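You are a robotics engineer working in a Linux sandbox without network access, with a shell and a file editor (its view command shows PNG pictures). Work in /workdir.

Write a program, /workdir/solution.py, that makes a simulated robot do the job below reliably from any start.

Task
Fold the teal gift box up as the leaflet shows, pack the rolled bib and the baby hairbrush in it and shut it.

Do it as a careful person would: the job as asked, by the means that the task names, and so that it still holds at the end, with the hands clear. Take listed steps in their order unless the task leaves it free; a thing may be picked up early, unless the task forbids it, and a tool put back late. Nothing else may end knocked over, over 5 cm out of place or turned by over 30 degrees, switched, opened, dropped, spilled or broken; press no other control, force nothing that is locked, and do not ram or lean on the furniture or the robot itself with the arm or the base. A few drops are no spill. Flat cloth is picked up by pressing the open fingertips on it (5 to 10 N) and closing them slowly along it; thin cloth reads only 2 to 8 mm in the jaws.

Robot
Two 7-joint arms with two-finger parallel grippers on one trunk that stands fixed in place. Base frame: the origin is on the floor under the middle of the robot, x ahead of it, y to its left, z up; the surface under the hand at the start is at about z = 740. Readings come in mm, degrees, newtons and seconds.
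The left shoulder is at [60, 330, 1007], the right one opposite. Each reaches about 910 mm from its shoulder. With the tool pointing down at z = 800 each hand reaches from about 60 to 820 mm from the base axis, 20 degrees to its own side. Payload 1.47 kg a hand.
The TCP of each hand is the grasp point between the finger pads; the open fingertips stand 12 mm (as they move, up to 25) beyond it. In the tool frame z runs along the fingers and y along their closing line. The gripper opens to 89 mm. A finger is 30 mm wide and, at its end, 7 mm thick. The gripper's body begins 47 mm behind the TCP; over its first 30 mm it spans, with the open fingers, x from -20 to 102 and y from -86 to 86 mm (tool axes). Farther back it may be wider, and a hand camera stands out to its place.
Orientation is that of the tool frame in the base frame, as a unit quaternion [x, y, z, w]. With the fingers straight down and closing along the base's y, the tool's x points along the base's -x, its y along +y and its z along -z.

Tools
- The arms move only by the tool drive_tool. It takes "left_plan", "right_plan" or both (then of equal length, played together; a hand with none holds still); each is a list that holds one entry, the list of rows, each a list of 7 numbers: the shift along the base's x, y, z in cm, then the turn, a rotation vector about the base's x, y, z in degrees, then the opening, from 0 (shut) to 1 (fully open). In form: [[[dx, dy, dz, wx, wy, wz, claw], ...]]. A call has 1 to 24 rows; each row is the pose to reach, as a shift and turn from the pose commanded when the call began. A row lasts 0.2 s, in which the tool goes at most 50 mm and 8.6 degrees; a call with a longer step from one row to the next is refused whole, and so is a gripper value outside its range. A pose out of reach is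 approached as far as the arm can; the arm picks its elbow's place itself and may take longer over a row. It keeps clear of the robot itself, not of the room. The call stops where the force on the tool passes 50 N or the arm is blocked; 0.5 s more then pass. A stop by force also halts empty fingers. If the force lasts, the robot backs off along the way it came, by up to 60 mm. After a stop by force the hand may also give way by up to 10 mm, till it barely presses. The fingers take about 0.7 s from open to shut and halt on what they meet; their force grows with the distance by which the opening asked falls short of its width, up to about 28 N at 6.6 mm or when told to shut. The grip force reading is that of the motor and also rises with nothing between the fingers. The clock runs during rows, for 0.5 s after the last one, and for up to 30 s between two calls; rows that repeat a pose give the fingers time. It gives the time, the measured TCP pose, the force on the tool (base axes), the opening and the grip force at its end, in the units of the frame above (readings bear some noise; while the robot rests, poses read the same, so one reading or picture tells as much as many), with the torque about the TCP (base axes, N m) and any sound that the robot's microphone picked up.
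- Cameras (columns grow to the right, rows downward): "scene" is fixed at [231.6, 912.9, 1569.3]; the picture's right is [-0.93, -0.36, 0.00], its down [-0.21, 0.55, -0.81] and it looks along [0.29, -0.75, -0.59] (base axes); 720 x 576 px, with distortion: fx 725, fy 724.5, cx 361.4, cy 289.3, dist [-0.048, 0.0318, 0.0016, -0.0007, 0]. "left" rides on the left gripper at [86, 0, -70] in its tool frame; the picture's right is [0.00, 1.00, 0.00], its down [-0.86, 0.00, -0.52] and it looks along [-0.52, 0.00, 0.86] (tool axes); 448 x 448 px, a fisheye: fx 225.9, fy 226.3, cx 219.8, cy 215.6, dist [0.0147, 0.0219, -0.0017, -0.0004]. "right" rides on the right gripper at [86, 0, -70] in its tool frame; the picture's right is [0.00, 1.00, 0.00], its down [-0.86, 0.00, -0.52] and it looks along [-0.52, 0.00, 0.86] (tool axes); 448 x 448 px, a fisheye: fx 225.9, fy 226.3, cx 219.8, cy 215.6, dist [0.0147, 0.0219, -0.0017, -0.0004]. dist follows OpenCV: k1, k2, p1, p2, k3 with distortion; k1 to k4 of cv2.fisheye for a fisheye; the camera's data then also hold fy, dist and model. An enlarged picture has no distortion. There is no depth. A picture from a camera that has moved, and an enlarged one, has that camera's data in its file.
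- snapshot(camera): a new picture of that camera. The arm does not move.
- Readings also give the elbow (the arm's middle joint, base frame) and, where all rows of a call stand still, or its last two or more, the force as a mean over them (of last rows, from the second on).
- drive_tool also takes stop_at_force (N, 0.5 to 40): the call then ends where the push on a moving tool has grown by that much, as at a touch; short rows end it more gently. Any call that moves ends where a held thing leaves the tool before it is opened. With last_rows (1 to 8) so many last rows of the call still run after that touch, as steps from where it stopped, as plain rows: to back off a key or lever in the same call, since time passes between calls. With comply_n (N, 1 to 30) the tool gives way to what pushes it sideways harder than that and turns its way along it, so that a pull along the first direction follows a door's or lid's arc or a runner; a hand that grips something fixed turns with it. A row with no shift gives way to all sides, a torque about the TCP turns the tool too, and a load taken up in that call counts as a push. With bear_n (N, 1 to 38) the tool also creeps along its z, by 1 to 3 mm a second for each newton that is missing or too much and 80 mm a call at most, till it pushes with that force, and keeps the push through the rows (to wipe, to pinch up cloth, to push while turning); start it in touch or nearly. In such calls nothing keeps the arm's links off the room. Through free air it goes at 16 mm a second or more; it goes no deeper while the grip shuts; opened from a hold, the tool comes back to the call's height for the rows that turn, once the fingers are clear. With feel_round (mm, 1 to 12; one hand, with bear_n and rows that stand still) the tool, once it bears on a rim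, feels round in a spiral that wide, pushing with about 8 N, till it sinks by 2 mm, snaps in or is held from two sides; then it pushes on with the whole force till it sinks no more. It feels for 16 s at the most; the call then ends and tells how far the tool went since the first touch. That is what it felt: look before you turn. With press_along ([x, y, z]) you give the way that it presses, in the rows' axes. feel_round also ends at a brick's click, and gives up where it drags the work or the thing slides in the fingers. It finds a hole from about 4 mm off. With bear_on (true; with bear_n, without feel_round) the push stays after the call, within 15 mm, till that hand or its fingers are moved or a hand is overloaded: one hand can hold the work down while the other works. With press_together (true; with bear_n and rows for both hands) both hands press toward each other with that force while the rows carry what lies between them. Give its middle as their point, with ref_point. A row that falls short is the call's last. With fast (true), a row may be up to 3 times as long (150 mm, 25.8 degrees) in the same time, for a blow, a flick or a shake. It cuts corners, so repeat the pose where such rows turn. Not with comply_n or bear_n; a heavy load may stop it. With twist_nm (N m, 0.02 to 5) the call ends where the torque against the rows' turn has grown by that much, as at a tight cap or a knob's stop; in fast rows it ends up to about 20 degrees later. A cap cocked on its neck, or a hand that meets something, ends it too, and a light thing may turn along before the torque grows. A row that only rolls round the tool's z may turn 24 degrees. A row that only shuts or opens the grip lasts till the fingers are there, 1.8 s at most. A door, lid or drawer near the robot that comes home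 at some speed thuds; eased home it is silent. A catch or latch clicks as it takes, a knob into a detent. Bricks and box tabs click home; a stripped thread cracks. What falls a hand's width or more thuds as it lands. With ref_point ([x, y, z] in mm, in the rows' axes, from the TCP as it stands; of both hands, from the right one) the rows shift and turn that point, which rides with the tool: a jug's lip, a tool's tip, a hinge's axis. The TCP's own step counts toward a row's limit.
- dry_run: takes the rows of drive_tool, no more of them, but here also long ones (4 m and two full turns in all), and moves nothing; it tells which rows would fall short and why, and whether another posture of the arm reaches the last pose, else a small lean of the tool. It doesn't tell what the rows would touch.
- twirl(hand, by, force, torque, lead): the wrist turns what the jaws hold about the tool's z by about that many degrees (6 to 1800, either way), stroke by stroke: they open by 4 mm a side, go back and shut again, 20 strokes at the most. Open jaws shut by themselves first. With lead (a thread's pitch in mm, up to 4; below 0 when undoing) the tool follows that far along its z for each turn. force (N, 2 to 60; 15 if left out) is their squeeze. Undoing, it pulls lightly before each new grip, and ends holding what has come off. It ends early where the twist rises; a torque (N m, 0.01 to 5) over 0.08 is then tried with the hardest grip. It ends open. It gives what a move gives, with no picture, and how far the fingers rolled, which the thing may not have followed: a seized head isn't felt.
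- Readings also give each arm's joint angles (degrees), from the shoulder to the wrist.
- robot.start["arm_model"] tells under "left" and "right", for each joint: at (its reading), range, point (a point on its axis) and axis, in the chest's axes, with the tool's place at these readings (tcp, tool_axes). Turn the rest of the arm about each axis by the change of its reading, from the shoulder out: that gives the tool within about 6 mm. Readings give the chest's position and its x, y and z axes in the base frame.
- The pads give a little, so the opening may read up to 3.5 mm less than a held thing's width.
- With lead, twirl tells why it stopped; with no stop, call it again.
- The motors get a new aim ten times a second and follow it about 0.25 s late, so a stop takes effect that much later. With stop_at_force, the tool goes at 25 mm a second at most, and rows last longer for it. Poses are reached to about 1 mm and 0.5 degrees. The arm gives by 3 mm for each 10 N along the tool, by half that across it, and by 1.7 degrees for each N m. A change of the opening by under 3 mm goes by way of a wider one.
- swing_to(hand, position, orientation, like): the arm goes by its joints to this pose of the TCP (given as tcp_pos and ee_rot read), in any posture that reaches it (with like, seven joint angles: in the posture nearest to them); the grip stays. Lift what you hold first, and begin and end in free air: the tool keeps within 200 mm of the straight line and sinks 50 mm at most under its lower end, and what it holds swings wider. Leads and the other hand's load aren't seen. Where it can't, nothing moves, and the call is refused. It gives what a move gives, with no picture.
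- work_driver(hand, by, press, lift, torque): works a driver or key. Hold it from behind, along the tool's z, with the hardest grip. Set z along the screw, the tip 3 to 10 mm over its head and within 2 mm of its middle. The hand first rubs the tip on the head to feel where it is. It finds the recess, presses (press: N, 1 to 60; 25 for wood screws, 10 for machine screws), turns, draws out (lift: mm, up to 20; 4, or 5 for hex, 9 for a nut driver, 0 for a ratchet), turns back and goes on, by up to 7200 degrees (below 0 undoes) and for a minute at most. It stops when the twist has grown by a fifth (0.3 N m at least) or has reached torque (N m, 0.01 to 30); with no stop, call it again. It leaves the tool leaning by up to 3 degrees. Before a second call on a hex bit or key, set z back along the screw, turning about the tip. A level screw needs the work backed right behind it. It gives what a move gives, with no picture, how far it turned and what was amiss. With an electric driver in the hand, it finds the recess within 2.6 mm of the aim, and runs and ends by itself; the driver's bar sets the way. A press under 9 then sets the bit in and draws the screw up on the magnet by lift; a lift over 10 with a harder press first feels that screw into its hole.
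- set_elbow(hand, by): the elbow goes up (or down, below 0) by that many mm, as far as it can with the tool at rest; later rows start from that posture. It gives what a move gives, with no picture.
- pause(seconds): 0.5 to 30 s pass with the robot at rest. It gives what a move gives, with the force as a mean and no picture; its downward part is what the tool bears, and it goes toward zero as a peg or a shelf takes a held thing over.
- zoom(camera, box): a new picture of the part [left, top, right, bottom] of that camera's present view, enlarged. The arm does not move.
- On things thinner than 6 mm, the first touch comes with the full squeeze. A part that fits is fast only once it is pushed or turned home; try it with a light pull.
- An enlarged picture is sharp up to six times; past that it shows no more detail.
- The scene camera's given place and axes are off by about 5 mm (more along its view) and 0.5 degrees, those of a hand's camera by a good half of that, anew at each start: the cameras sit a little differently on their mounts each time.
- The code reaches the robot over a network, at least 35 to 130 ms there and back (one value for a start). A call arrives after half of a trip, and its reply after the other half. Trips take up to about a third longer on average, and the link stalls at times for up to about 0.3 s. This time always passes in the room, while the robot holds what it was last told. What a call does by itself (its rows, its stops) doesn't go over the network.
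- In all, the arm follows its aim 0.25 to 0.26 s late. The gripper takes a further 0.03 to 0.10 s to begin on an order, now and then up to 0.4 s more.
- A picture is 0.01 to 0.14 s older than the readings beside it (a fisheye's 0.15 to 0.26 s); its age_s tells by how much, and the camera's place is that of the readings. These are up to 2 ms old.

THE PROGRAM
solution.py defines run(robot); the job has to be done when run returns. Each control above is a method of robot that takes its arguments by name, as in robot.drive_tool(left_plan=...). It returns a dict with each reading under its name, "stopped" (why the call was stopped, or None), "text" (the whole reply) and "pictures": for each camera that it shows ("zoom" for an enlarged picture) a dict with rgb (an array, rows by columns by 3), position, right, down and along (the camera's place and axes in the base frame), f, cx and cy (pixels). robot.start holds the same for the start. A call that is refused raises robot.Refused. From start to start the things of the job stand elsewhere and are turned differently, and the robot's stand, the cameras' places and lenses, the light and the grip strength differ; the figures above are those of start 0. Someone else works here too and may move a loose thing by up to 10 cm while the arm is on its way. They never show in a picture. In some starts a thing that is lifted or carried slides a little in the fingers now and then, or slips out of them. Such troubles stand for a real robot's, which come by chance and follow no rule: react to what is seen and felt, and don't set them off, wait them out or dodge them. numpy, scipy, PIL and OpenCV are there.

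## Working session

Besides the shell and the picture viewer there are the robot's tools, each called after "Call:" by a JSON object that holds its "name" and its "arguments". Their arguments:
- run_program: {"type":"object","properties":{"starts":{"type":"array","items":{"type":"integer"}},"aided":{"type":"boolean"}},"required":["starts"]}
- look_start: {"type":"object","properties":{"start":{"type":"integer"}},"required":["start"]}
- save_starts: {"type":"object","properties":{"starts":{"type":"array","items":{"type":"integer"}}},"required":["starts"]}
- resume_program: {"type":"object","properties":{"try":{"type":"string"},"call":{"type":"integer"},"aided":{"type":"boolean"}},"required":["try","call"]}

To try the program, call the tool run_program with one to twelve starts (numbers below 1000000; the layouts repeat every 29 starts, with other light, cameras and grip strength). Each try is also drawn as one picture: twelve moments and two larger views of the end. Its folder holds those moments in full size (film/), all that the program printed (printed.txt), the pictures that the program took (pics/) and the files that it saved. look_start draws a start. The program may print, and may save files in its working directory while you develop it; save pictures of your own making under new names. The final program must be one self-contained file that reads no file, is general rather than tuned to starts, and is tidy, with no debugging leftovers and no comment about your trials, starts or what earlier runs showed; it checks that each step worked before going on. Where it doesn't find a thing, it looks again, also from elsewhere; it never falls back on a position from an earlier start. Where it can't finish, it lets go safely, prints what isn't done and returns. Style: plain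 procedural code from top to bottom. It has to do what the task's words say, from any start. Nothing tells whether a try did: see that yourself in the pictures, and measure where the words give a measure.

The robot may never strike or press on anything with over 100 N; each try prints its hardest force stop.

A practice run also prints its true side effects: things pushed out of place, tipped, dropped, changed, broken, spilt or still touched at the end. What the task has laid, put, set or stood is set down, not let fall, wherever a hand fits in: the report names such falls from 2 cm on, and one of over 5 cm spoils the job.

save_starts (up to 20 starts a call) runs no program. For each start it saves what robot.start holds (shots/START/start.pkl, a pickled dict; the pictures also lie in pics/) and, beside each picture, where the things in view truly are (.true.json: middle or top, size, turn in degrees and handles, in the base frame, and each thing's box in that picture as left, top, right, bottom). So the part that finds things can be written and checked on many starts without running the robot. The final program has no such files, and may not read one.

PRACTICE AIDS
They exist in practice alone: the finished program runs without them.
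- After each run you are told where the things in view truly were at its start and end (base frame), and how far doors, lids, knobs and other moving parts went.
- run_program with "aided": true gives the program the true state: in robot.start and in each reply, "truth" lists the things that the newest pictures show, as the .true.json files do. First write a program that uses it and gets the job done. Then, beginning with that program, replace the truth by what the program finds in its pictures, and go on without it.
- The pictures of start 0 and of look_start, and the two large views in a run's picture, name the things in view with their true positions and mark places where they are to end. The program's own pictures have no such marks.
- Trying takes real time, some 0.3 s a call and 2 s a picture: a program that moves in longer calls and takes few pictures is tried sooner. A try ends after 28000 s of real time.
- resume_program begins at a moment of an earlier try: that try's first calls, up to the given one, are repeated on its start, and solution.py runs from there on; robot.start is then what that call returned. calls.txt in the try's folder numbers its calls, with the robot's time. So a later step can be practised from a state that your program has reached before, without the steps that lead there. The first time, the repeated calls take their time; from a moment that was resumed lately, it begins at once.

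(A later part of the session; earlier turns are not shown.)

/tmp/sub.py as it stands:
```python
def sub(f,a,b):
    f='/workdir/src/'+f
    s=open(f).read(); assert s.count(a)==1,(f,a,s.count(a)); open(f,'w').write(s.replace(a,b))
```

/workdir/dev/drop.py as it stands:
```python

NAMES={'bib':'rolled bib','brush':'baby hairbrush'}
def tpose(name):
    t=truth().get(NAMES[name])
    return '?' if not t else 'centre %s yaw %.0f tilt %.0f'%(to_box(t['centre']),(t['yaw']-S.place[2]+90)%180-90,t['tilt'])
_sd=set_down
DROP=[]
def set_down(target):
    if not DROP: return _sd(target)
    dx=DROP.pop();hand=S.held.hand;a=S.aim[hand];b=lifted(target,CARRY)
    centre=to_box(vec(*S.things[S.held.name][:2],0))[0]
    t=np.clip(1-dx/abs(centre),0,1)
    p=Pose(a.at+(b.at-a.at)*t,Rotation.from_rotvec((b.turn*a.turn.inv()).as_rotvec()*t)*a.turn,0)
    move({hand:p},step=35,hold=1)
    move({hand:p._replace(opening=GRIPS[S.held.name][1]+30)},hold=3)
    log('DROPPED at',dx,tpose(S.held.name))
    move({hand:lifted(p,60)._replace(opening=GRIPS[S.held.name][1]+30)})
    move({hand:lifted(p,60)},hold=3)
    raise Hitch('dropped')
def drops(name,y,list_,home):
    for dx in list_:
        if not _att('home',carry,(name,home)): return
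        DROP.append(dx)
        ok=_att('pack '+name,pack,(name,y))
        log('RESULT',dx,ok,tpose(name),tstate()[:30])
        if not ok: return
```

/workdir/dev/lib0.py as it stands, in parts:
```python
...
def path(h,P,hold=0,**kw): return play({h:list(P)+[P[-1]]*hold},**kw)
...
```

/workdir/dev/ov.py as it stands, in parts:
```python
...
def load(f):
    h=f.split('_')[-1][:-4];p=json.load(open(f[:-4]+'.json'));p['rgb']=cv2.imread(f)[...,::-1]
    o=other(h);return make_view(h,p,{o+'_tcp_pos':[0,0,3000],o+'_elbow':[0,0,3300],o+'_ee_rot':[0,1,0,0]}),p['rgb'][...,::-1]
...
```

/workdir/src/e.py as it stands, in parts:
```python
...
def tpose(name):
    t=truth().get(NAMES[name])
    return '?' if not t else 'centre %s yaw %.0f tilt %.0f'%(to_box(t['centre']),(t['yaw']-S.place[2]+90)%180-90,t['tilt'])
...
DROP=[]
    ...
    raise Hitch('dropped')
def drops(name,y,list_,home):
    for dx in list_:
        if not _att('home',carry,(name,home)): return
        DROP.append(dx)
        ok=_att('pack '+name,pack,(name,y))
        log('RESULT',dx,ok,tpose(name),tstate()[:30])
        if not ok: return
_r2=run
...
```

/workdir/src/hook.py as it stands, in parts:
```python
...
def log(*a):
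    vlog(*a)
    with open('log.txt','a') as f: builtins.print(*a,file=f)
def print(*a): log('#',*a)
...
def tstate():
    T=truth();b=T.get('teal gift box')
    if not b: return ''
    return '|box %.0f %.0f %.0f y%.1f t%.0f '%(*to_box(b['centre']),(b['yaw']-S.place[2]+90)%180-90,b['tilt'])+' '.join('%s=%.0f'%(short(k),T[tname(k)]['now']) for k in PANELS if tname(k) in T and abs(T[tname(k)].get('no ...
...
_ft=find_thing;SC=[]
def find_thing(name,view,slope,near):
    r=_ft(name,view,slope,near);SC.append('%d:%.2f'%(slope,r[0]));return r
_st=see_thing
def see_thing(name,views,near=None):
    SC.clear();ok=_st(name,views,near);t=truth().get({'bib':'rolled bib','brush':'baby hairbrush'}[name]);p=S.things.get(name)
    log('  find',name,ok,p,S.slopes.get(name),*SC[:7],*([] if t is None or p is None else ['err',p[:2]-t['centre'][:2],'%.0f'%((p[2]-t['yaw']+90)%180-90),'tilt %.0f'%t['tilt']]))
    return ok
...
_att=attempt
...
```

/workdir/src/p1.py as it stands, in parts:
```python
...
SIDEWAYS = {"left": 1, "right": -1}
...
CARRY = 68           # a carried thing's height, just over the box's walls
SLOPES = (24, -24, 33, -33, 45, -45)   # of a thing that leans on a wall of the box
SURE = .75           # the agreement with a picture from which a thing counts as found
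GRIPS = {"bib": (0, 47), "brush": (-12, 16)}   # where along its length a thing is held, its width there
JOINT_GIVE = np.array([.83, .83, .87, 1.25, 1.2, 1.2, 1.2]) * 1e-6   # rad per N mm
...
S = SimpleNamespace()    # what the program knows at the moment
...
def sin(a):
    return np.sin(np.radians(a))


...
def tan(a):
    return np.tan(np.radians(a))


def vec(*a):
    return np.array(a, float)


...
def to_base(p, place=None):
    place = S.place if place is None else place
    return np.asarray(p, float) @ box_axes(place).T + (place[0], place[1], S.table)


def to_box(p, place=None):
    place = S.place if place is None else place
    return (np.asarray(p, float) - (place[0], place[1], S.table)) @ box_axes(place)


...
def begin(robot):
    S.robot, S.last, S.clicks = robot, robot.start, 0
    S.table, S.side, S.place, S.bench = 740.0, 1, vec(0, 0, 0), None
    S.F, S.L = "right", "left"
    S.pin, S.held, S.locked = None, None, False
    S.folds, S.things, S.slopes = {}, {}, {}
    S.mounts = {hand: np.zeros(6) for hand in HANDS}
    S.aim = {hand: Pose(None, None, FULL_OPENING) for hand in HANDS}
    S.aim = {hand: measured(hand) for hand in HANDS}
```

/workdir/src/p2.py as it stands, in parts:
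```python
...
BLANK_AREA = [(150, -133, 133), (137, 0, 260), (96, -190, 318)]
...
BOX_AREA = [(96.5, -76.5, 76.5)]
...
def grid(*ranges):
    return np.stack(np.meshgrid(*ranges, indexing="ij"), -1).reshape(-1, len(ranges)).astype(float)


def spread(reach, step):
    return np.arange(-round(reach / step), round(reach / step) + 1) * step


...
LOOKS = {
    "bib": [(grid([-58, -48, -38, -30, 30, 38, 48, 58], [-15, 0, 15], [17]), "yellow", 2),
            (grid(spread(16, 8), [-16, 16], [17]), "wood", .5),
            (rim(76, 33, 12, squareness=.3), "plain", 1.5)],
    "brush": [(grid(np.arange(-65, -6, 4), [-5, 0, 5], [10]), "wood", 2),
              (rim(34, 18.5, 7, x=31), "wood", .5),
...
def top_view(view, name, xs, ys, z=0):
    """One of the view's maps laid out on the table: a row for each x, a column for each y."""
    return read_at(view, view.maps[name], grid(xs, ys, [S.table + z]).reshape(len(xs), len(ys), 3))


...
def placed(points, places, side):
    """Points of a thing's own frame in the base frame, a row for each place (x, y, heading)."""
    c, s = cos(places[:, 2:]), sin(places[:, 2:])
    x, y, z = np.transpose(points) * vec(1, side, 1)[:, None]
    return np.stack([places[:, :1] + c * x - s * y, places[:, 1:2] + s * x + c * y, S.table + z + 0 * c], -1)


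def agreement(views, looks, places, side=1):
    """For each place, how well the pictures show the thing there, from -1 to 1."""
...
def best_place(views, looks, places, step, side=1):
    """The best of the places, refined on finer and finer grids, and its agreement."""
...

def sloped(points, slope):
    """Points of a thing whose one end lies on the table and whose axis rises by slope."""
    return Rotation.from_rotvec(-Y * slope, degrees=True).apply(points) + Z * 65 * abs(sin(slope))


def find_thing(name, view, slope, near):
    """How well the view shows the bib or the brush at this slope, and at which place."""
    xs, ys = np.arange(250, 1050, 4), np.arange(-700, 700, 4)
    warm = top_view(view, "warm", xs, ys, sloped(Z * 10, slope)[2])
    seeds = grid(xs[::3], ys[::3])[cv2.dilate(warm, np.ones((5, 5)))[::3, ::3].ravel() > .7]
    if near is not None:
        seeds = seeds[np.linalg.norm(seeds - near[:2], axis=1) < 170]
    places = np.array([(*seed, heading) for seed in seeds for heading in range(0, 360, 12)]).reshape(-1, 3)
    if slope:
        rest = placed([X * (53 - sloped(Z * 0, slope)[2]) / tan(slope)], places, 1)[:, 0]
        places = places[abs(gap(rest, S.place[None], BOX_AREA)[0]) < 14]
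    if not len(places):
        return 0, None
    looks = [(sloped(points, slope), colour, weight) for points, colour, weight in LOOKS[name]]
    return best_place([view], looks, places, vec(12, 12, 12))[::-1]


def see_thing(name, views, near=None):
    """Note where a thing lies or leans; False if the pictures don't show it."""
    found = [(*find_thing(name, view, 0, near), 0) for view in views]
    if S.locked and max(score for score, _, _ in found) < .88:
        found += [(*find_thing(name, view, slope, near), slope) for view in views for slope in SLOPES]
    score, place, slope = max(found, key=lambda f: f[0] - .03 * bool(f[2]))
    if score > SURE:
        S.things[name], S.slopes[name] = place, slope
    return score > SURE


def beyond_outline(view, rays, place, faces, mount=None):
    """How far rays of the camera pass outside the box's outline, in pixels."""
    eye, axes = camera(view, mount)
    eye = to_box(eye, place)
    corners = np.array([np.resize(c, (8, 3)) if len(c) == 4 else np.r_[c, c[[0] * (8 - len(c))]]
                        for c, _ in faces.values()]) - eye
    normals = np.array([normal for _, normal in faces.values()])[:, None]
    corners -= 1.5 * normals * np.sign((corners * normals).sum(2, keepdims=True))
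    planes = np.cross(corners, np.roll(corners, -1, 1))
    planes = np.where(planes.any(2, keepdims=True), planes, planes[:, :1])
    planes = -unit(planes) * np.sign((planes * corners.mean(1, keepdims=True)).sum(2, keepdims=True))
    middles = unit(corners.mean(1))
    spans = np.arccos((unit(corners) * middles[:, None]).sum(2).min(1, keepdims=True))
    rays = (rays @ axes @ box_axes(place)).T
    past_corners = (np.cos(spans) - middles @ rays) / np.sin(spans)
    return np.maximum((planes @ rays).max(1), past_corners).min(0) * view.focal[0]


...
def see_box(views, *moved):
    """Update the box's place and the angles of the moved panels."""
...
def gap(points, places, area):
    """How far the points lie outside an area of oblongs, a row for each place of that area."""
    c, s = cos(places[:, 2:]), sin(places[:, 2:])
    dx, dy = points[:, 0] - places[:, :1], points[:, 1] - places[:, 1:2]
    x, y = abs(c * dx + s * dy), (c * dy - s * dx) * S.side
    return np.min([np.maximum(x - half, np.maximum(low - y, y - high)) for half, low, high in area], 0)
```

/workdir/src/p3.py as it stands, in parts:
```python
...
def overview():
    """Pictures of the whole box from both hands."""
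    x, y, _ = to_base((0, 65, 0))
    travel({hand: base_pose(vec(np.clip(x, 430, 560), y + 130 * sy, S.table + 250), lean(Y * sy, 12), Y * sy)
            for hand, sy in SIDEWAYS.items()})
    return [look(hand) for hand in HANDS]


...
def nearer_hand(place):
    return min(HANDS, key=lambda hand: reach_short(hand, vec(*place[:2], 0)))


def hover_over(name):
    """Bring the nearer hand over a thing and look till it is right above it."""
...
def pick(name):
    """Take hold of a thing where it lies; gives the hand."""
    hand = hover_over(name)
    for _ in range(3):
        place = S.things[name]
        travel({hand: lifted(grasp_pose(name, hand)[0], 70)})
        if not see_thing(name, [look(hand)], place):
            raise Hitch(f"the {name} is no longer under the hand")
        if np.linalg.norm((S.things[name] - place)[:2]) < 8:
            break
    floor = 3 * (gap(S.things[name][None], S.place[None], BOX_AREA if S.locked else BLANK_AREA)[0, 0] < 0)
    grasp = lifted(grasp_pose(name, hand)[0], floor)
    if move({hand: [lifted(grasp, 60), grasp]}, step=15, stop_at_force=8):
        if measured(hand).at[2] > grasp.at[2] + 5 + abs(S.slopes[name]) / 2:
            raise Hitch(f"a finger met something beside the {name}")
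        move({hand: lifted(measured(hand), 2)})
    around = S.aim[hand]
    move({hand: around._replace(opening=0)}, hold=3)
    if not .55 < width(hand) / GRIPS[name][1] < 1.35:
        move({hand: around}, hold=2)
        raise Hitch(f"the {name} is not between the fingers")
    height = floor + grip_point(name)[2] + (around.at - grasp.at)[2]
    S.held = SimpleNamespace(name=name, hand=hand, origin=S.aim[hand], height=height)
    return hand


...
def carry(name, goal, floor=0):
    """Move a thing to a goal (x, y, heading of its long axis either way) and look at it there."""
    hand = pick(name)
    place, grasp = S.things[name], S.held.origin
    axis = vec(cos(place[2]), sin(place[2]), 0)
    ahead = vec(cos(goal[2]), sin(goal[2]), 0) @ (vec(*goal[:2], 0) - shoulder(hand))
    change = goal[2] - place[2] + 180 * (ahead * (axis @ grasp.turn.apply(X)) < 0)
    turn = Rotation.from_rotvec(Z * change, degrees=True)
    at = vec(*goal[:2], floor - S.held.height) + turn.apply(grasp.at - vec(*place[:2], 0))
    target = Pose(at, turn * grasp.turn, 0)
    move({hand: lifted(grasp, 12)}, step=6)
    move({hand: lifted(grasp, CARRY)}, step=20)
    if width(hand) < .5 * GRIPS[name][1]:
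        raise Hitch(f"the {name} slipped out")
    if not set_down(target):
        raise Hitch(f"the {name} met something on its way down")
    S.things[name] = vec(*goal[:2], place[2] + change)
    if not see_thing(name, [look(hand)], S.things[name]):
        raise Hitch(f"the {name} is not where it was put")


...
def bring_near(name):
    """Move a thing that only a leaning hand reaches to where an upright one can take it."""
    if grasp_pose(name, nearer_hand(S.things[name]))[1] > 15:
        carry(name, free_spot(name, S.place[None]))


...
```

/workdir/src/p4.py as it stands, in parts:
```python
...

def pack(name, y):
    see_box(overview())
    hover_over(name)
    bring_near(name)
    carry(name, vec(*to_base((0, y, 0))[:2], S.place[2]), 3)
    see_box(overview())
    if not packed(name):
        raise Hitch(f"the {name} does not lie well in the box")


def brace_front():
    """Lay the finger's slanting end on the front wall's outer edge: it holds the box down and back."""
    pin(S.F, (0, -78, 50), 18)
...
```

View /workdir/tmp/a.png

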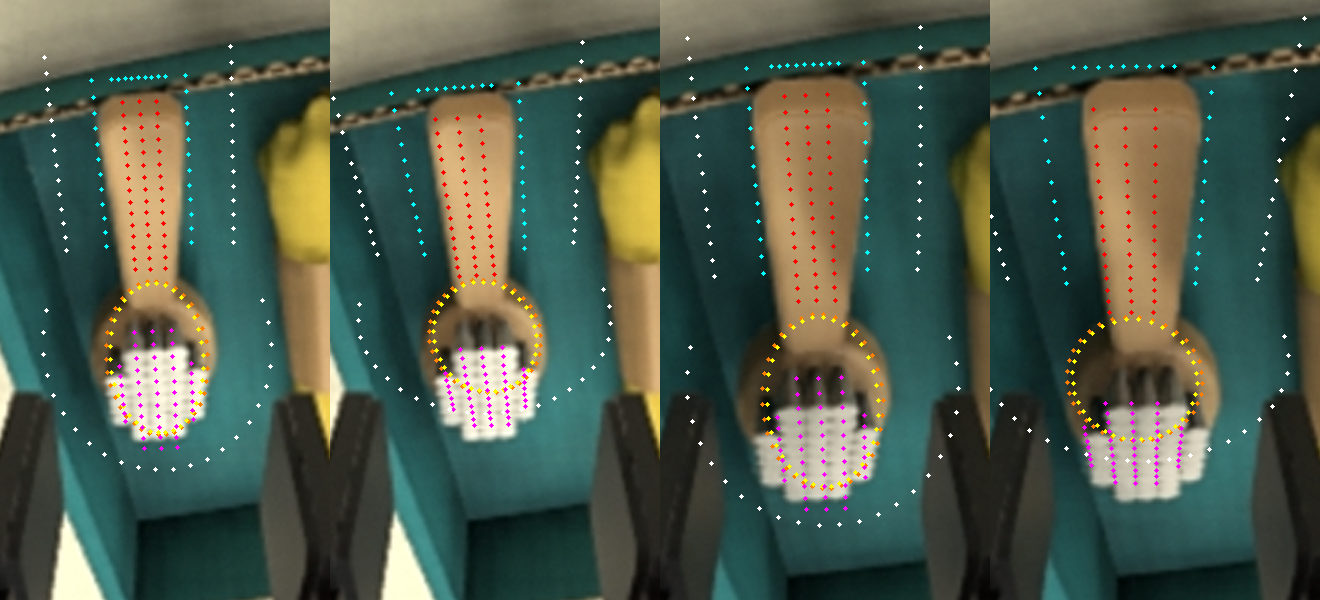

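```bash
cd /workdir; cat > tmp/s2.py <<'EOF'
import sys;sys.path.insert(0,'/workdir/dev')
from ov import *
np.set_printoptions(precision=1,suppress=True)
st=pickle.load(open('/workdir/runs/070_start27/state16.pkl','rb'))[1]
S.table,S.side,S.place,S.mounts=740.,st['side'],st['place'],st['mounts']
run,name,a,b=sys.argv[1:5]
d=glob.glob('/workdir/runs/%s*'%run)[0]
V=[load(glob.glob(f'{d}/pics/{n}_*.png')[0]) for n in (a,b)]
views=[v for v,_ in V]
def sl(points,slope): return sloped(points,slope)+Z*3*bool(slope)
c=to_base((0,0,0))
for slope in (0,24,-24,33,-33,45,-45):
    places=grid(c[0]+spread(100,12),c[1]+spread(170,12),np.arange(0,360,12))
    if slope:
        rest = placed([X * (53 - sloped(Z * 0, slope)[2]) / tan(slope)], places, 1)[:, 0]
        places = places[abs(gap(rest, S.place[None], BOX_AREA)[0]) < 14]
    looks=[(sl(p,slope),c_,w) for p,c_,w in LOOKS[name]]
    p,sc=best_place(views,looks,places,vec(12,12,12))
    print(slope,p,'%.2f'%sc,['%.2f'%agreement([v],looks,p[None])[0] for v in views])
cv2.imwrite('/workdir/tmp/a.png',np.hstack([im for _,im in V]))
EOF
python3 tmp/s2.py 077 brush 399 400
```

```text
0 [596.1  25.2  77. ] 0.54 ['0.35', '0.72']
24 [596.   22.   69.5] 0.29 ['0.13', '0.44']
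-24 [586.1   8.4  69.7] 0.80 ['0.83', '0.78']
33 [580.2 -39.4 262.7] 0.29 ['0.22', '0.35']
-33 [581.2   0.7  68.4] 0.65 ['0.59', '0.72']
45 [579.  -34.1 260.8] 0.29 ['0.21', '0.38']
-45 [574.7 -37.  292.3] 0.39 ['0.46', '0.31']
```

View /workdir/tmp/a.png

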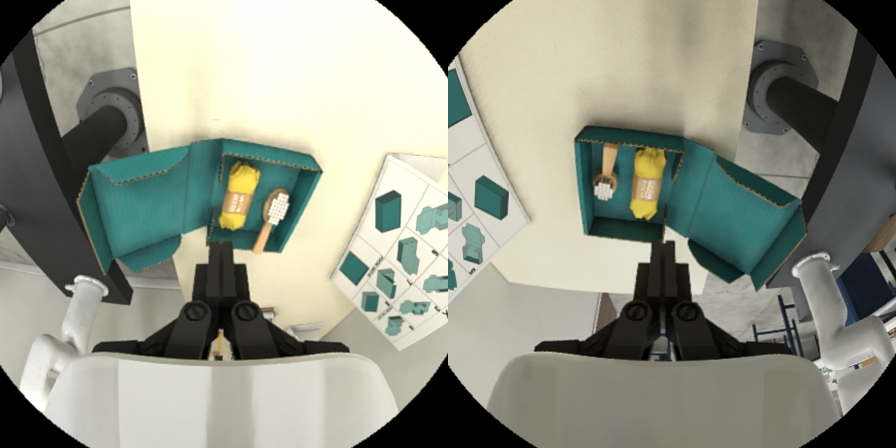

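```bash
cd /workdir; cat > /tmp/e2.py <<'EOF'
import sys; sys.path.insert(0,'/tmp')
from sub import sub
s=open('/workdir/src/p2.py').read()
a=s.index('def sloped(');b=s.index('def beyond_outline(')
s=s[:a]+'''def sloped(points, slope):
    """Points of a thing whose one end lies low and whose axis rises by slope."""
    return Rotation.from_rotvec(-Y * slope, degrees=True).apply(points) + Z * 71 * abs(sin(slope))


def find_thing(name, views, slope, near):
    """The best place for the bib or the brush at this slope, and how well the views show it there."""
    xs, ys = np.arange(250, 1050, 4), np.arange(-700, 700, 4)
    warm = np.max([top_view(view, "warm", xs, ys, sloped(Z * 10, slope)[2]) for view in views], 0)
    seeds = grid(xs[::3], ys[::3])[cv2.dilate(warm, np.ones((5, 5)))[::3, ::3].ravel() > .7]
    if near is not None:
        seeds = seeds[np.linalg.norm(seeds - near[:2], axis=1) < 170]
    places = np.array([(*seed, heading) for seed in seeds for heading in range(0, 360, 12)]).reshape(-1, 3)
    if slope and len(places):
        at_wall_height = placed([X * (54 - sloped(0 * Z, slope)[2]) / tan(slope)], places, 1)[:, 0]
        places = places[abs(gap(at_wall_height, S.place[None], BOX_AREA)[0]) < 16]
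    if not len(places):
        return None, 0
    looks = [(sloped(points, slope), colour, weight) for points, colour, weight in LOOKS[name]]
    return best_place(views, looks, places, vec(12, 12, 12))


def see_thing(name, views, near=None):
    """Note where a thing is; False if no view shows it."""
    place, score = max((find_thing(name, [view], S.slopes[name], near) for view in views), key=lambda f: f[1])
    if score < (LIKELY if S.slopes[name] else SURE):
        return False
    S.things[name] = place
    return True


def see_slope(name, views):
    """Views from two sides tell whether a thing leans on a wall of the box."""
    found = {slope: find_thing(name, views, slope, S.place) for slope in SLOPES}
    slope = max(SLOPES, key=lambda slope: found[slope][1])
    place, score = found[slope]
    S.slopes[name] = slope if score > LIKELY else 0
    if S.slopes[name]:
        S.things[name] = place


'''+s[b:]
open('/workdir/src/p2.py','w').write(s)
sub('p1.py','''SLOPES = (24, -24, 33, -33, 45, -45)   # of a thing that leans on a wall of the box
SURE = .75           # the agreement with a picture from which a thing counts as found
''','''SURE = .75           # the agreement with a picture from which a lying thing counts as found
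LIKELY = .6          # the same for a thing that has slipped and leans on a wall of the box
SLOPES = (0, 23, -23, 30, -30, 40, -40, 50, -50)
''')
sub('p1.py','S.folds, S.things, S.slopes = {}, {}, {}','S.folds, S.things, S.slopes = {}, {}, dict.fromkeys(GRIPS, 0)')
sub('p3.py','''    floor = 3 * (gap(S.things[name][None], S.place[None], BOX_AREA if S.locked else BLANK_AREA)[0, 0] < 0)
''','''    floor = 3 * (gap(S.things[name][None], S.place[None], BLANK_AREA)[0, 0] < 0)
''')
sub('p3.py','''    S.things[name] = vec(*goal[:2], place[2] + change)
''','''    S.things[name], S.slopes[name] = vec(*goal[:2], place[2] + change), 0
''')
sub('p4.py','''def pack(name, y):
    see_box(overview())
    hover_over(name)
    bring_near(name)
    carry(name, vec(*to_base((0, y, 0))[:2], S.place[2]), 3)
    see_box(overview())
''','''def pack(name, y):
    def look_round():
        views = overview()
        see_box(views)
        see_slope(name, views)

    look_round()
    hover_over(name)
    bring_near(name)
    carry(name, vec(*to_base((0, y, 0))[:2], S.place[2]), 3)
    look_round()
''')
sub('hook.py','''def find_thing(name,view,slope,near):
    r=_ft(name,view,slope,near);SC.append('%d:%.2f'%(slope,r[0]));return r
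''','''def find_thing(name,view,slope,near):
    r=_ft(name,view,slope,near);SC.append('%d:%.2f'%(slope,r[1]));return r
_ss=see_slope
def see_slope(name,views):
    SC.clear();_ss(name,views);log('  slope',name,S.slopes[name],*SC)
''')
EOF
python3 /tmp/e2.py; ./b.sh
```

```text
04:50:20
```

Call:
{"name": "resume_program", "arguments": {"try": "070_start27", "call": 311, "aided": true}}

```text
start 27: the program ran to its end; ended at 911 s after 171 calls; force stops 0; side effects: none; picture: runs/078_start27/film.png
truly, at the start (base frame, mm): teal gift box middle [597.0, 54.0, 741.0], turned -27.0 degrees; rolled bib middle [492.0, 385.0, 753.0], turned 168.0 degrees; teal gift box inside top [598.0, 55.0, 743.0], turned -27.0 degrees; baby hairbrush middle [696.0, -206.0, 752.0], turned 130.0 degrees; teal gift box left lid wing middle [590.0, 287.0, 741.0], turned to 0.0 degrees (shut 90.0, open 0.0); teal gift box left back ear middle [534.0, 201.0, 741.0], turned to 0.0 degrees (shut 90.0, open 0.0); teal gift box right front ear middle [660.0, -94.0, 741.0], turned to -0.0 degrees (shut 90.0, open 0.0); teal gift box lid middle [689.0, 233.0, 741.0], turned to 0.0 degrees (shut 90.0, open 0.0); teal gift box back wall middle [644.0, 146.0, 741.0], turned to -0.0 degrees (shut 90.0, open 0.0); teal gift box inner wall middle [523.0, -91.0, 741.0], turned to -0.0 degrees (shut 90.0, open 0.0); teal gift box lid flap middle [731.0, 316.0, 741.0], turned to 0.0 degrees (shut 90.0, open 0.0); teal gift box wall top middle [536.0, -65.0, 741.0], turned to -0.0 degrees (shut 90.0, open 0.0); teal gift box front wall middle [550.0, -38.0, 741.0], turned to -0.0 degrees (shut 90.0, open 0.0); teal gift box left side middle [487.0, 110.0, 741.0],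 turned to 0.0 degrees (shut 90.0, open 0.0); teal gift box right side middle [706.0, -3.0, 741.0], turned to 0.0 degrees (shut 90.0, open 0.0); teal gift box right lid wing middle [790.0, 184.0, 741.0], turned to 0.0 degrees (shut 90.0, open 0.0)
truly, at the end (base frame, mm): teal gift box middle [553.0, 74.0, 741.0], turned 86.0 degrees; rolled bib middle [516.0, 65.0, 756.0], turned 88.0 degrees; teal gift box inside top [551.0, 74.0, 743.0], turned 86.0 degrees; baby hairbrush middle [584.0, 100.0, 755.0], turned -101.0 degrees; teal gift box right side middle [559.0, 171.0, 768.0], turned to 89.1 degrees (shut 90.0, open 0.0); teal gift box wall top middle [626.0, 70.0, 795.0], turned to 87.9 degrees (shut 90.0, open 0.0); teal gift box right back ear middle [486.0, 146.0, 768.0], turned to 93.6 degrees (shut 90.0, open 0.0); teal gift box inner wall middle [622.0, 70.0, 769.0], turned to 91.3 degrees (shut 90.0, open 0.0); teal gift box front wall middle [629.0, 69.0, 768.0], turned to 89.5 degrees (shut 90.0, open 0.0); teal gift box right lid wing middle [385.0, 175.0, 827.0], turned to 95.2 degrees (shut 90.0, open 0.0); teal gift box back wall middle [454.0, 80.0, 756.0], turned to 32.8 degrees (shut 90.0, open 0.0); teal gift box left front ear middle [622.0, 2.0, 768.0], turned to 89.6 degrees (shut 90.0, open 0.0); teal gift box lid middle [371.0, 85.0, 808.0], turned to -0.8 degrees (shut 90.0, open 0.0); teal gift box left back ear middle [478.0, 11.0, 768.0], turned to 94.9 degrees (shut 90.0, open 0.0); thumb nut middle [475.0, -460.0, 748.0], turned 90.0 degrees; teal gift box left side middle [547.0, -23.0, 768.0], turned to 89.1 degrees (shut 90.0, open 0.0)
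truly, parts that move: teal gift box left lid wing turns from 90 (shut) to 0 (open) degrees: 0 at the start, 0 to 89.7 on the way, 89.7 at the end; teal gift box left back ear turns from 90 (shut) to 0 (open) degrees: 0 at the start, 0 to 95 on the way, 94.9 at the end; teal gift box right front ear turns from 90 (shut) to 0 (open) degrees: -0 at the start, -0 to -0 on the way, -0 at the end; teal gift box lid turns from 90 (shut) to 0 (open) degrees: 0 at the start, -0.8 to 0 on the way, -0.8 at the end; teal gift box back wall turns from 90 (shut) to 0 (open) degrees: -0 at the start, -0 to 35.3 on the way, 32.8 at the end; teal gift box inner wall turns from 90 (shut) to 0 (open) degrees: -0 at the start, -0 to 93.1 on the way, 91.3 at the end; teal gift box lid flap turns from 90 (shut) to 0 (open) degrees: 0 at the start, 0 to 58.4 on the way, 58.3 at the end; teal gift box wall top turns from 90 (shut) to 0 (open) degrees: -0 at the start, -0 to 87.9 on the way, 87.9 at the end
```

```bash
cd /workdir; cut -c1-150 runs/078_start27/log.txt | grep -v 'see(' | sed -n 8,70p
```

```text
  find brush True [ 563.2 -330.7   31.5] 0 0:0.89 err [-2.8 -3.7] 1 tilt 0
DROPPED at 40 centre [-33.5 -33.2  41. ] yaw -10 tilt 23
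# Could not pack brush: dropped
  find bib True [522.6  50.5 260.8] 0 0:0.99 err [-5.4  1.5] 1 tilt 0
  find brush True [584.7  16.8  69.6] 0 0:0.81 err [-2.3  3.8] -1 tilt 23
  slope brush -23 0:0.52 23:0.27 -23:0.82 30:0.26 -30:0.75 40:0.30 -40:0.33 50:0.31 -50:0.26
  find brush True [586.    7.1  71.7] -23 -23:0.81 err [-1.  -5.9] 1 tilt 23
  find brush True [586.3   8.   72. ] -23 -23:0.81 err [-0.7 -5. ] 1 tilt 23
  find brush True [586.6   7.6  72.4] -23 -23:0.81 err [-0.4 -5.4] 1 tilt 23
  find brush True [584.4  55.4  80.5] 0 0:0.90 err [-1.6  3.4] -1 tilt 0
  slope brush 0 0:0.79 23:0.35 -23:0.36 30:0.24 -30:0.28 40:0.21 -40:0.26 50:0.14 -50:0.25
RESULT 40 True centre [  5.  -25.9  15. ] yaw 0 tilt 0 |box -0 1 1 y0.1 t0 fw=90 wt=8
  find brush True [585.4  55.9  81.6] 0 0:0.91 err [-0.6  3.9] 1 tilt 0
  find brush True [585.5  56.2  80.2] 0 0:0.82 err [-0.5  4.2] -1 tilt 0
   ! left   reach, approached as far as the arm can: row 1 (row 1: the arm is stretched; short by 5.0 mm and 2.0 degrees)
   ! left  reach, approached as far as the arm can: row 1 (row 1: the arm is stretched; short by 19.0 mm and 7.0 degrees)
# Could not home: an arm could not reach
  find brush True [587.   61.8  80.8] 0 0:0.93 err [1.  3.8] 1 tilt 0
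  find brush True [585.8  61.9  80.8] 0 0:0.82 err [-0.2  3.9] 1 tilt 0
   ! left  ached as far as the arm can: row 1 (row 1: the arm would meet the other arm; short by 13.0 mm and 5.0 degrees)
# Could not home: an arm could not reach
   ! left  oached as far as the arm can: row 1 (row 1: the arm would meet the other arm; short by 4.0 mm and 0.0 degrees)
  find brush True [583.9  71.7  79.8] 0 0:0.94 err [-0.1  3.7] 1 tilt 0
  find brush True [583.9  71.8  79.1] 0 0:0.85 err [-0.1  3.8] 0 tilt 0
   ! left  ached as far as the arm can: row 1 (row 1: the arm would meet the other arm; short by 13.0 mm and 6.0 degrees)
# Could not home: an arm could not reach
  find brush True [586.2  79.6  77.9] 0 0:0.94 err [-0.8  3.6] -0 tilt 0
  find brush True [586.1  79.9  77.1] 0 0:0.84 err [-0.9  3.9] -1 tilt 0
   ! left  ached as far as the arm can: row 1 (row 1: the arm would meet the other arm; short by 14.0 mm and 6.0 degrees)
# Could not home: an arm could not reach
  find brush True [584.6  86.6  79.2] 0 0:0.93 err [-0.4  3.6] 2 tilt 0
  find brush True [584.2  86.2  78.6] 0 0:0.83 err [-0.8  3.2] 2 tilt 0
   ! left  ached as far as the arm can: row 1 (row 1: the arm would meet the other arm; short by 13.0 mm and 6.0 degrees)
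# Could not home: an arm could not reach
  find brush True [582.8  95.6  78.9] 0 0:0.93 err [-0.2  4.6] -0 tilt 0
  find brush True [582.3  95.6  79.5] 0 0:0.85 err [-0.7  4.6] 0 tilt 0
   ! left  ached as far as the arm can: row 1 (row 1: the arm would meet the other arm; short by 13.0 mm and 5.0 degrees)
# Could not home: an arm could not reach
   ! left  oached as far as the arm can: row 1 (row 1: the arm would meet the other arm; short by 5.0 mm and 0.0 degrees)
```

```bash
cd /workdir; python3 - <<'EOF'
s=open('dev/drop.py').read()
s=s[:s.index('def drops')]+'''def drops(name,y,list_):
    for dx in list_:
        if abs(to_box(vec(*S.things[name][:2],0))[0])<100:
            sy=SIDEWAYS[nearer_hand(S.things[name])]
            if not _att('home',carry,(name,vec(560,S.place[1]+300*sy,-40*sy))): return
        DROP.append(dx)
        ok=_att('pack '+name,pack,(name,y))
        log('RESULT',dx,ok,tpose(name),tstate()[:30])
        if not ok: return
'''
open('dev/drop.py','w').write(s)
EOF
cat > dt.sh <<'EOF'
#!/bin/bash
# dt.sh RUN STEP name y list
cd /workdir; python3 rs.py $1 $2 $2; cat dev/drop.py >> src/e.py; printf "_r2=run\ndef run(robot):\n    _r2(robot);drops('$3',$4,[$5])\n" >> src/e.py; ./b.sh
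EOF
chmod +x dt.sh; ./dt.sh 070_start27 16 brush -26 125,65,100,85,110,55
```

```text
04:55:36
070_start27
596.8
309 596.8 s drive_tool
310 596.9 s snapshot
311 597.0 s snapshot
04:55:37
```

Call:
{"name": "resume_program", "arguments": {"try": "070_start27", "call": 311, "aided": true}}

```text
start 27: the program ran to its end; ended at 1513 s after 530 calls; force stops 0; side effects: none; picture: runs/079_start27/film.png
truly, at the start (base frame, mm): teal gift box middle [597.0, 54.0, 741.0], turned -27.0 degrees; rolled bib middle [492.0, 385.0, 753.0], turned 168.0 degrees; teal gift box inside top [598.0, 55.0, 743.0], turned -27.0 degrees; baby hairbrush middle [696.0, -206.0, 752.0], turned 130.0 degrees; teal gift box left lid wing middle [590.0, 287.0, 741.0], turned to 0.0 degrees (shut 90.0, open 0.0); teal gift box left back ear middle [534.0, 201.0, 741.0], turned to 0.0 degrees (shut 90.0, open 0.0); teal gift box right front ear middle [660.0, -94.0, 741.0], turned to -0.0 degrees (shut 90.0, open 0.0); teal gift box lid middle [689.0, 233.0, 741.0], turned to 0.0 degrees (shut 90.0, open 0.0); teal gift box back wall middle [644.0, 146.0, 741.0], turned to -0.0 degrees (shut 90.0, open 0.0); teal gift box inner wall middle [523.0, -91.0, 741.0], turned to -0.0 degrees (shut 90.0, open 0.0); teal gift box lid flap middle [731.0, 316.0, 741.0], turned to 0.0 degrees (shut 90.0, open 0.0); teal gift box wall top middle [536.0, -65.0, 741.0], turned to -0.0 degrees (shut 90.0, open 0.0); teal gift box front wall middle [550.0, -38.0, 741.0], turned to -0.0 degrees (shut 90.0, open 0.0); teal gift box left side middle [487.0, 110.0, 741.0], turned to 0.0 degrees (shut 90.0, open 0.0); teal gift box right side middle [706.0, -3.0, 741.0],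 turned to 0.0 degrees (shut 90.0, open 0.0); teal gift box right lid wing middle [790.0, 184.0, 741.0], turned to 0.0 degrees (shut 90.0, open 0.0)
truly, at the end (base frame, mm): teal gift box middle [562.0, 45.0, 741.0], turned 79.0 degrees; rolled bib middle [528.0, 46.0, 756.0], turned 79.0 degrees; teal gift box inside top [560.0, 45.0, 743.0], turned 79.0 degrees; baby hairbrush middle [579.0, 81.0, 782.0], turned -83.0 degrees; teal gift box right side middle [580.0, 140.0, 768.0], turned to 89.1 degrees (shut 90.0, open 0.0); teal gift box right lid wing middle [408.0, 167.0, 827.0], turned to 95.2 degrees (shut 90.0, open 0.0); teal gift box right back ear middle [505.0, 125.0, 768.0], turned to 93.6 degrees (shut 90.0, open 0.0); teal gift box wall top middle [634.0, 30.0, 795.0], turned to 88.3 degrees (shut 90.0, open 0.0); teal gift box inner wall middle [630.0, 31.0, 769.0], turned to 91.0 degrees (shut 90.0, open 0.0); teal gift box front wall middle [637.0, 30.0, 768.0], turned to 89.5 degrees (shut 90.0, open 0.0); teal gift box lid middle [383.0, 80.0, 808.0], turned to -1.0 degrees (shut 90.0, open 0.0); teal gift box back wall middle [464.0, 64.0, 756.0], turned to 32.9 degrees (shut 90.0, open 0.0); teal gift box lid flap middle [324.0, 92.0, 868.0], turned to 58.3 degrees (shut 90.0, open 0.0); thumb nut middle [475.0, -460.0, 748.0], turned 90.0 degrees; teal gift box left back ear middle [479.0, -8.0, 768.0], turned to 94.9 degrees (shut 90.0, open 0.0); plain roller middle [630.0, -468.0, 760.0], turned -90.0 degrees
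truly, parts that move: teal gift box left lid wing turns from 90 (shut) to 0 (open) degrees: 0 at the start, 0 to 89.7 on the way, 89.7 at the end; teal gift box left back ear turns from 90 (shut) to 0 (open) degrees: 0 at the start, 0 to 95 on the way, 94.9 at the end; teal gift box right front ear turns from 90 (shut) to 0 (open) degrees: -0 at the start, -0 to 89.6 on the way, 89.6 at the end; teal gift box lid turns from 90 (shut) to 0 (open) degrees: 0 at the start, -1 to 0 on the way, -1 at the end; teal gift box back wall turns from 90 (shut) to 0 (open) degrees: -0 at the start, -0 to 35.3 on the way, 32.9 at the end; teal gift box inner wall turns from 90 (shut) to 0 (open) degrees: -0 at the start, -0 to 93.1 on the way, 91 at the end; teal gift box lid flap turns from 90 (shut) to 0 (open) degrees: 0 at the start, 0 to 58.4 on the way, 58.3 at the end; teal gift box wall top turns from 90 (shut) to 0 (open) degrees: -0 at the start, -0 to 88.3 on the way, 88.3 at the end
```

```bash
cd /workdir; cut -c1-150 $(ls -d runs/* | tail -1)/log.txt | grep -v 'see(' | grep -v 'True.* 0 0:0.[89]' | head -70
```

```text
== end |box -0 1 1 y0.1 t0 fw=90 wt=86 iw=93 bw=35 f=58 ns=89 nfe=90 nbe=95 nw=90 fs=89 ffe=90 fbe=94 fw=95
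  slope brush 0 0:0.13 23:0.15 -23:0.22 30:0.14 -30:0.24 40:0.14 -40:0.19 50:0.07 -50:0.22
DROPPED at 125 centre [-124.4  -97.4   12. ] yaw -71 tilt 0
# Could not pack brush: dropped
  slope brush 0 0:0.50 23:0.14 -23:0.26 30:0.16 -30:0.29 40:0.29 -40:0.25 50:0.22 -50:0.14
# Could not pack brush: a finger met something beside the brush
  slope brush 0 0:0.49 23:0.15 -23:0.25 30:0.18 -30:0.29 40:0.31 -40:0.26 50:0.19 -50:0.18
  slope brush 0 0:0.83 23:0.38 -23:0.34 30:0.26 -30:0.29 40:0.21 -40:0.29 50:0.19 -50:0.27
RESULT 125 True centre [  5.6 -26.9  15. ] yaw -0 tilt 0 |box -1 0 1 y0.6 t0 fw=90 wt=8
  slope brush 0 0:0.13 23:0.15 -23:0.19 30:0.14 -30:0.21 40:0.13 -40:0.13 50:0.10 -50:0.17
# Could not pack brush: the brush is not between the fingers
  slope brush 0 0:0.35 23:0.19 -23:0.21 30:0.16 -30:0.24 40:0.09 -40:0.21 50:0.07 -50:0.18
DROPPED at 65 centre [41.5 -9.1 42. ] yaw 23 tilt 26
# Could not pack brush: dropped
  find bib True [521.8  47.3 262.1] 0 0:1.00 err [-5.2 -1.7] 0 tilt 0
  slope brush 23 0:0.43 23:0.77 -23:0.20 30:0.73 -30:0.21 40:0.35 -40:0.27 50:0.14 -50:0.38
  find brush True [573.4  98.4 105.8] 23 23:0.87 err [-1.6  6.4] 2 tilt 26
  find brush True [573.3  98.7 105.4] 23 23:0.85 err [-1.7  6.7] 1 tilt 26
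  find brush True [572.4 100.  107.2] 23 23:0.80 err [-2.6  8. ] 3 tilt 26
# Could not pack brush: the brush is not between the fingers
  slope brush 23 0:0.43 23:0.75 -23:0.21 30:0.70 -30:0.23 40:0.33 -40:0.26 50:0.12 -50:0.37
  find brush True [571.1  98.3 107.9] 23 23:0.85 err [-1.9  7.3] 3 tilt 25
  find brush True [571.4  98.1 108. ] 23 23:0.86 err [-1.6  7.1] 3 tilt 25
  find brush True [571.7  99.4 105.9] 23 23:0.78 err [-1.3  8.4] 1 tilt 25
# Could not pack brush: the brush is not between the fingers
  slope brush 23 0:0.42 23:0.75 -23:0.21 30:0.69 -30:0.23 40:0.32 -40:0.25 50:0.13 -50:0.36
  find brush True [571.4  98.2 107.7] 23 23:0.85 err [-1.6  7.2] 3 tilt 25
  find brush True [571.7  97.3 106.8] 23 23:0.86 err [-1.3  6.3] 2 tilt 25
  find brush True [570.6  99.6 108.6] 23 23:0.79 err [-2.4  8.6] 4 tilt 25
  slope brush 0 0:0.84 23:0.43 -23:0.46 30:0.29 -30:0.30 40:0.27 -40:0.30 50:0.22 -50:0.28
RESULT 65 True centre [  2.7 -28.5  15. ] yaw -1 tilt 0 |box -1 1 1 y0.1 t0 fw=90 wt=8
  slope brush 0 0:0.13 23:0.16 -23:0.20 30:0.15 -30:0.22 40:0.09 -40:0.13 50:0.08 -50:0.17
DROPPED at 100 centre [128.2  -3.1  48. ] yaw 20 tilt 35
# Could not pack brush: dropped
  find bib True [521.2  51.9  81.5] 0 0:1.00 err [-5.8 -1.1] -1 tilt 0
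  find brush True [577.4 190.9  99.4] 0 0:0.76 err [-2.6  6.9] -3 tilt 35
  slope brush -30 0:0.31 23:0.16 -23:0.52 30:0.22 -30:0.66 40:0.35 -40:0.47 50:0.22 -50:0.37
  find brush True [581.4 174.1 102.2] -30 -30:0.80 err [ 1.4 -9.9] 0 tilt 35
  find brush True [581.3 174.5 101.3] -30 -30:0.85 err [ 1.3 -9.5] -1 tilt 35
  find brush True [581.4 176.  102.1] -30 -30:0.84 err [ 1.4 -8. ] 0 tilt 35
  slope brush 0 0:0.81 23:0.47 -23:0.32 30:0.32 -30:0.27 40:0.21 -40:0.32 50:0.16 -50:0.26
# Could not pack brush: the brush does not lie well in the box
  slope brush 0 0:0.82 23:0.47 -23:0.33 30:0.34 -30:0.26 40:0.20 -40:0.32 50:0.16 -50:0.25
  slope brush 0 0:0.83 23:0.41 -23:0.44 30:0.27 -30:0.30 40:0.24 -40:0.30 50:0.21 -50:0.27
RESULT 100 True centre [  5.7 -27.   15. ] yaw -0 tilt 0 |box -1 1 1 y0.5 t0 fw=90 wt=8
  slope brush 0 0:0.14 23:0.15 -23:0.20 30:0.12 -30:0.22 40:0.11 -40:0.15 50:0.10 -50:0.17
DROPPED at 85 centre [118.8  -7.4  53. ] yaw 15 tilt 41
# Could not pack brush: dropped
  find brush True [586.7 168.6  93.3] 0 0:0.77 err [-0.3  7.6] -1 tilt 41
  slope brush -30 0:0.28 23:0.18 -23:0.33 30:0.19 -30:0.60 40:0.39 -40:0.58 50:0.29 -50:0.47
  find brush True [586.1 156.6  94.5] -30 -30:0.82 err [-0.9 -4.4] 1 tilt 41
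  find brush True [586.4 155.3  93.8] -30 -30:0.82 err [-0.6 -5.7] -0 tilt 41
  find brush True [585.8 157.5  94.3] -30 -30:0.77 err [-1.2 -3.5] 0 tilt 41
  slope brush 0 0:0.84 23:0.40 -23:0.41 30:0.26 -30:0.29 40:0.20 -40:0.29 50:0.20 -50:0.28
RESULT 85 True centre [  9.4 -24.5  15. ] yaw 1 tilt 0 |box 0 1 1 y0.3 t0 fw=90 wt=87
  slope brush 0 0:0.15 23:0.13 -23:0.22 30:0.13 -30:0.23 40:0.11 -40:0.18 50:0.09 -50:0.09
DROPPED at 110 centre [122.5   3.   50. ] yaw 26 tilt 39
# Could not pack brush: dropped
  find bib True [522.8  45.4 259. ] 0 0:1.00 err [-5.2 -0.6] -0 tilt 0
  find brush True [579.9 171.1 101.4] 0 0:0.79 err [-2.1  4.1] -3 tilt 39
  slope brush -30 0:0.30 23:0.17 -23:0.41 30:0.20 -30:0.67 40:0.34 -40:0.53 50:0.19 -50:0.40
  find brush True [581.9 160.5 102.4] -30 -30:0.84 err [-0.1 -6.5] -2 tilt 39
  find brush True [583.2 160.  102.3] -30 -30:0.84 err [ 1.2 -7. ] -2 tilt 39
  find brush True [583.4 160.  104. ] -30 -30:0.79 err [ 1.4 -7. ] 0 tilt 39
  slope brush 0 0:0.82 23:0.40 -23:0.43 30:0.25 -30:0.29 40:0.21 -40:0.29 50:0.20 -50:0.27
RESULT 110 True centre [  7.6 -24.9  15. ] yaw 0 tilt 0 |box -1 1 1 y0.3 t0 fw=90 wt=8
# Could not home: a finger met something beside the brush
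  slope brush 0 0:0.14 23:0.15 -23:0.21 30:0.14 -30:0.24 40:0.12 -40:0.23 50:0.08 -50:0.11
DROPPED at 55 centre [45.2 -7.  44. ] yaw 13 tilt 26
# Could not pack brush: dropped
```

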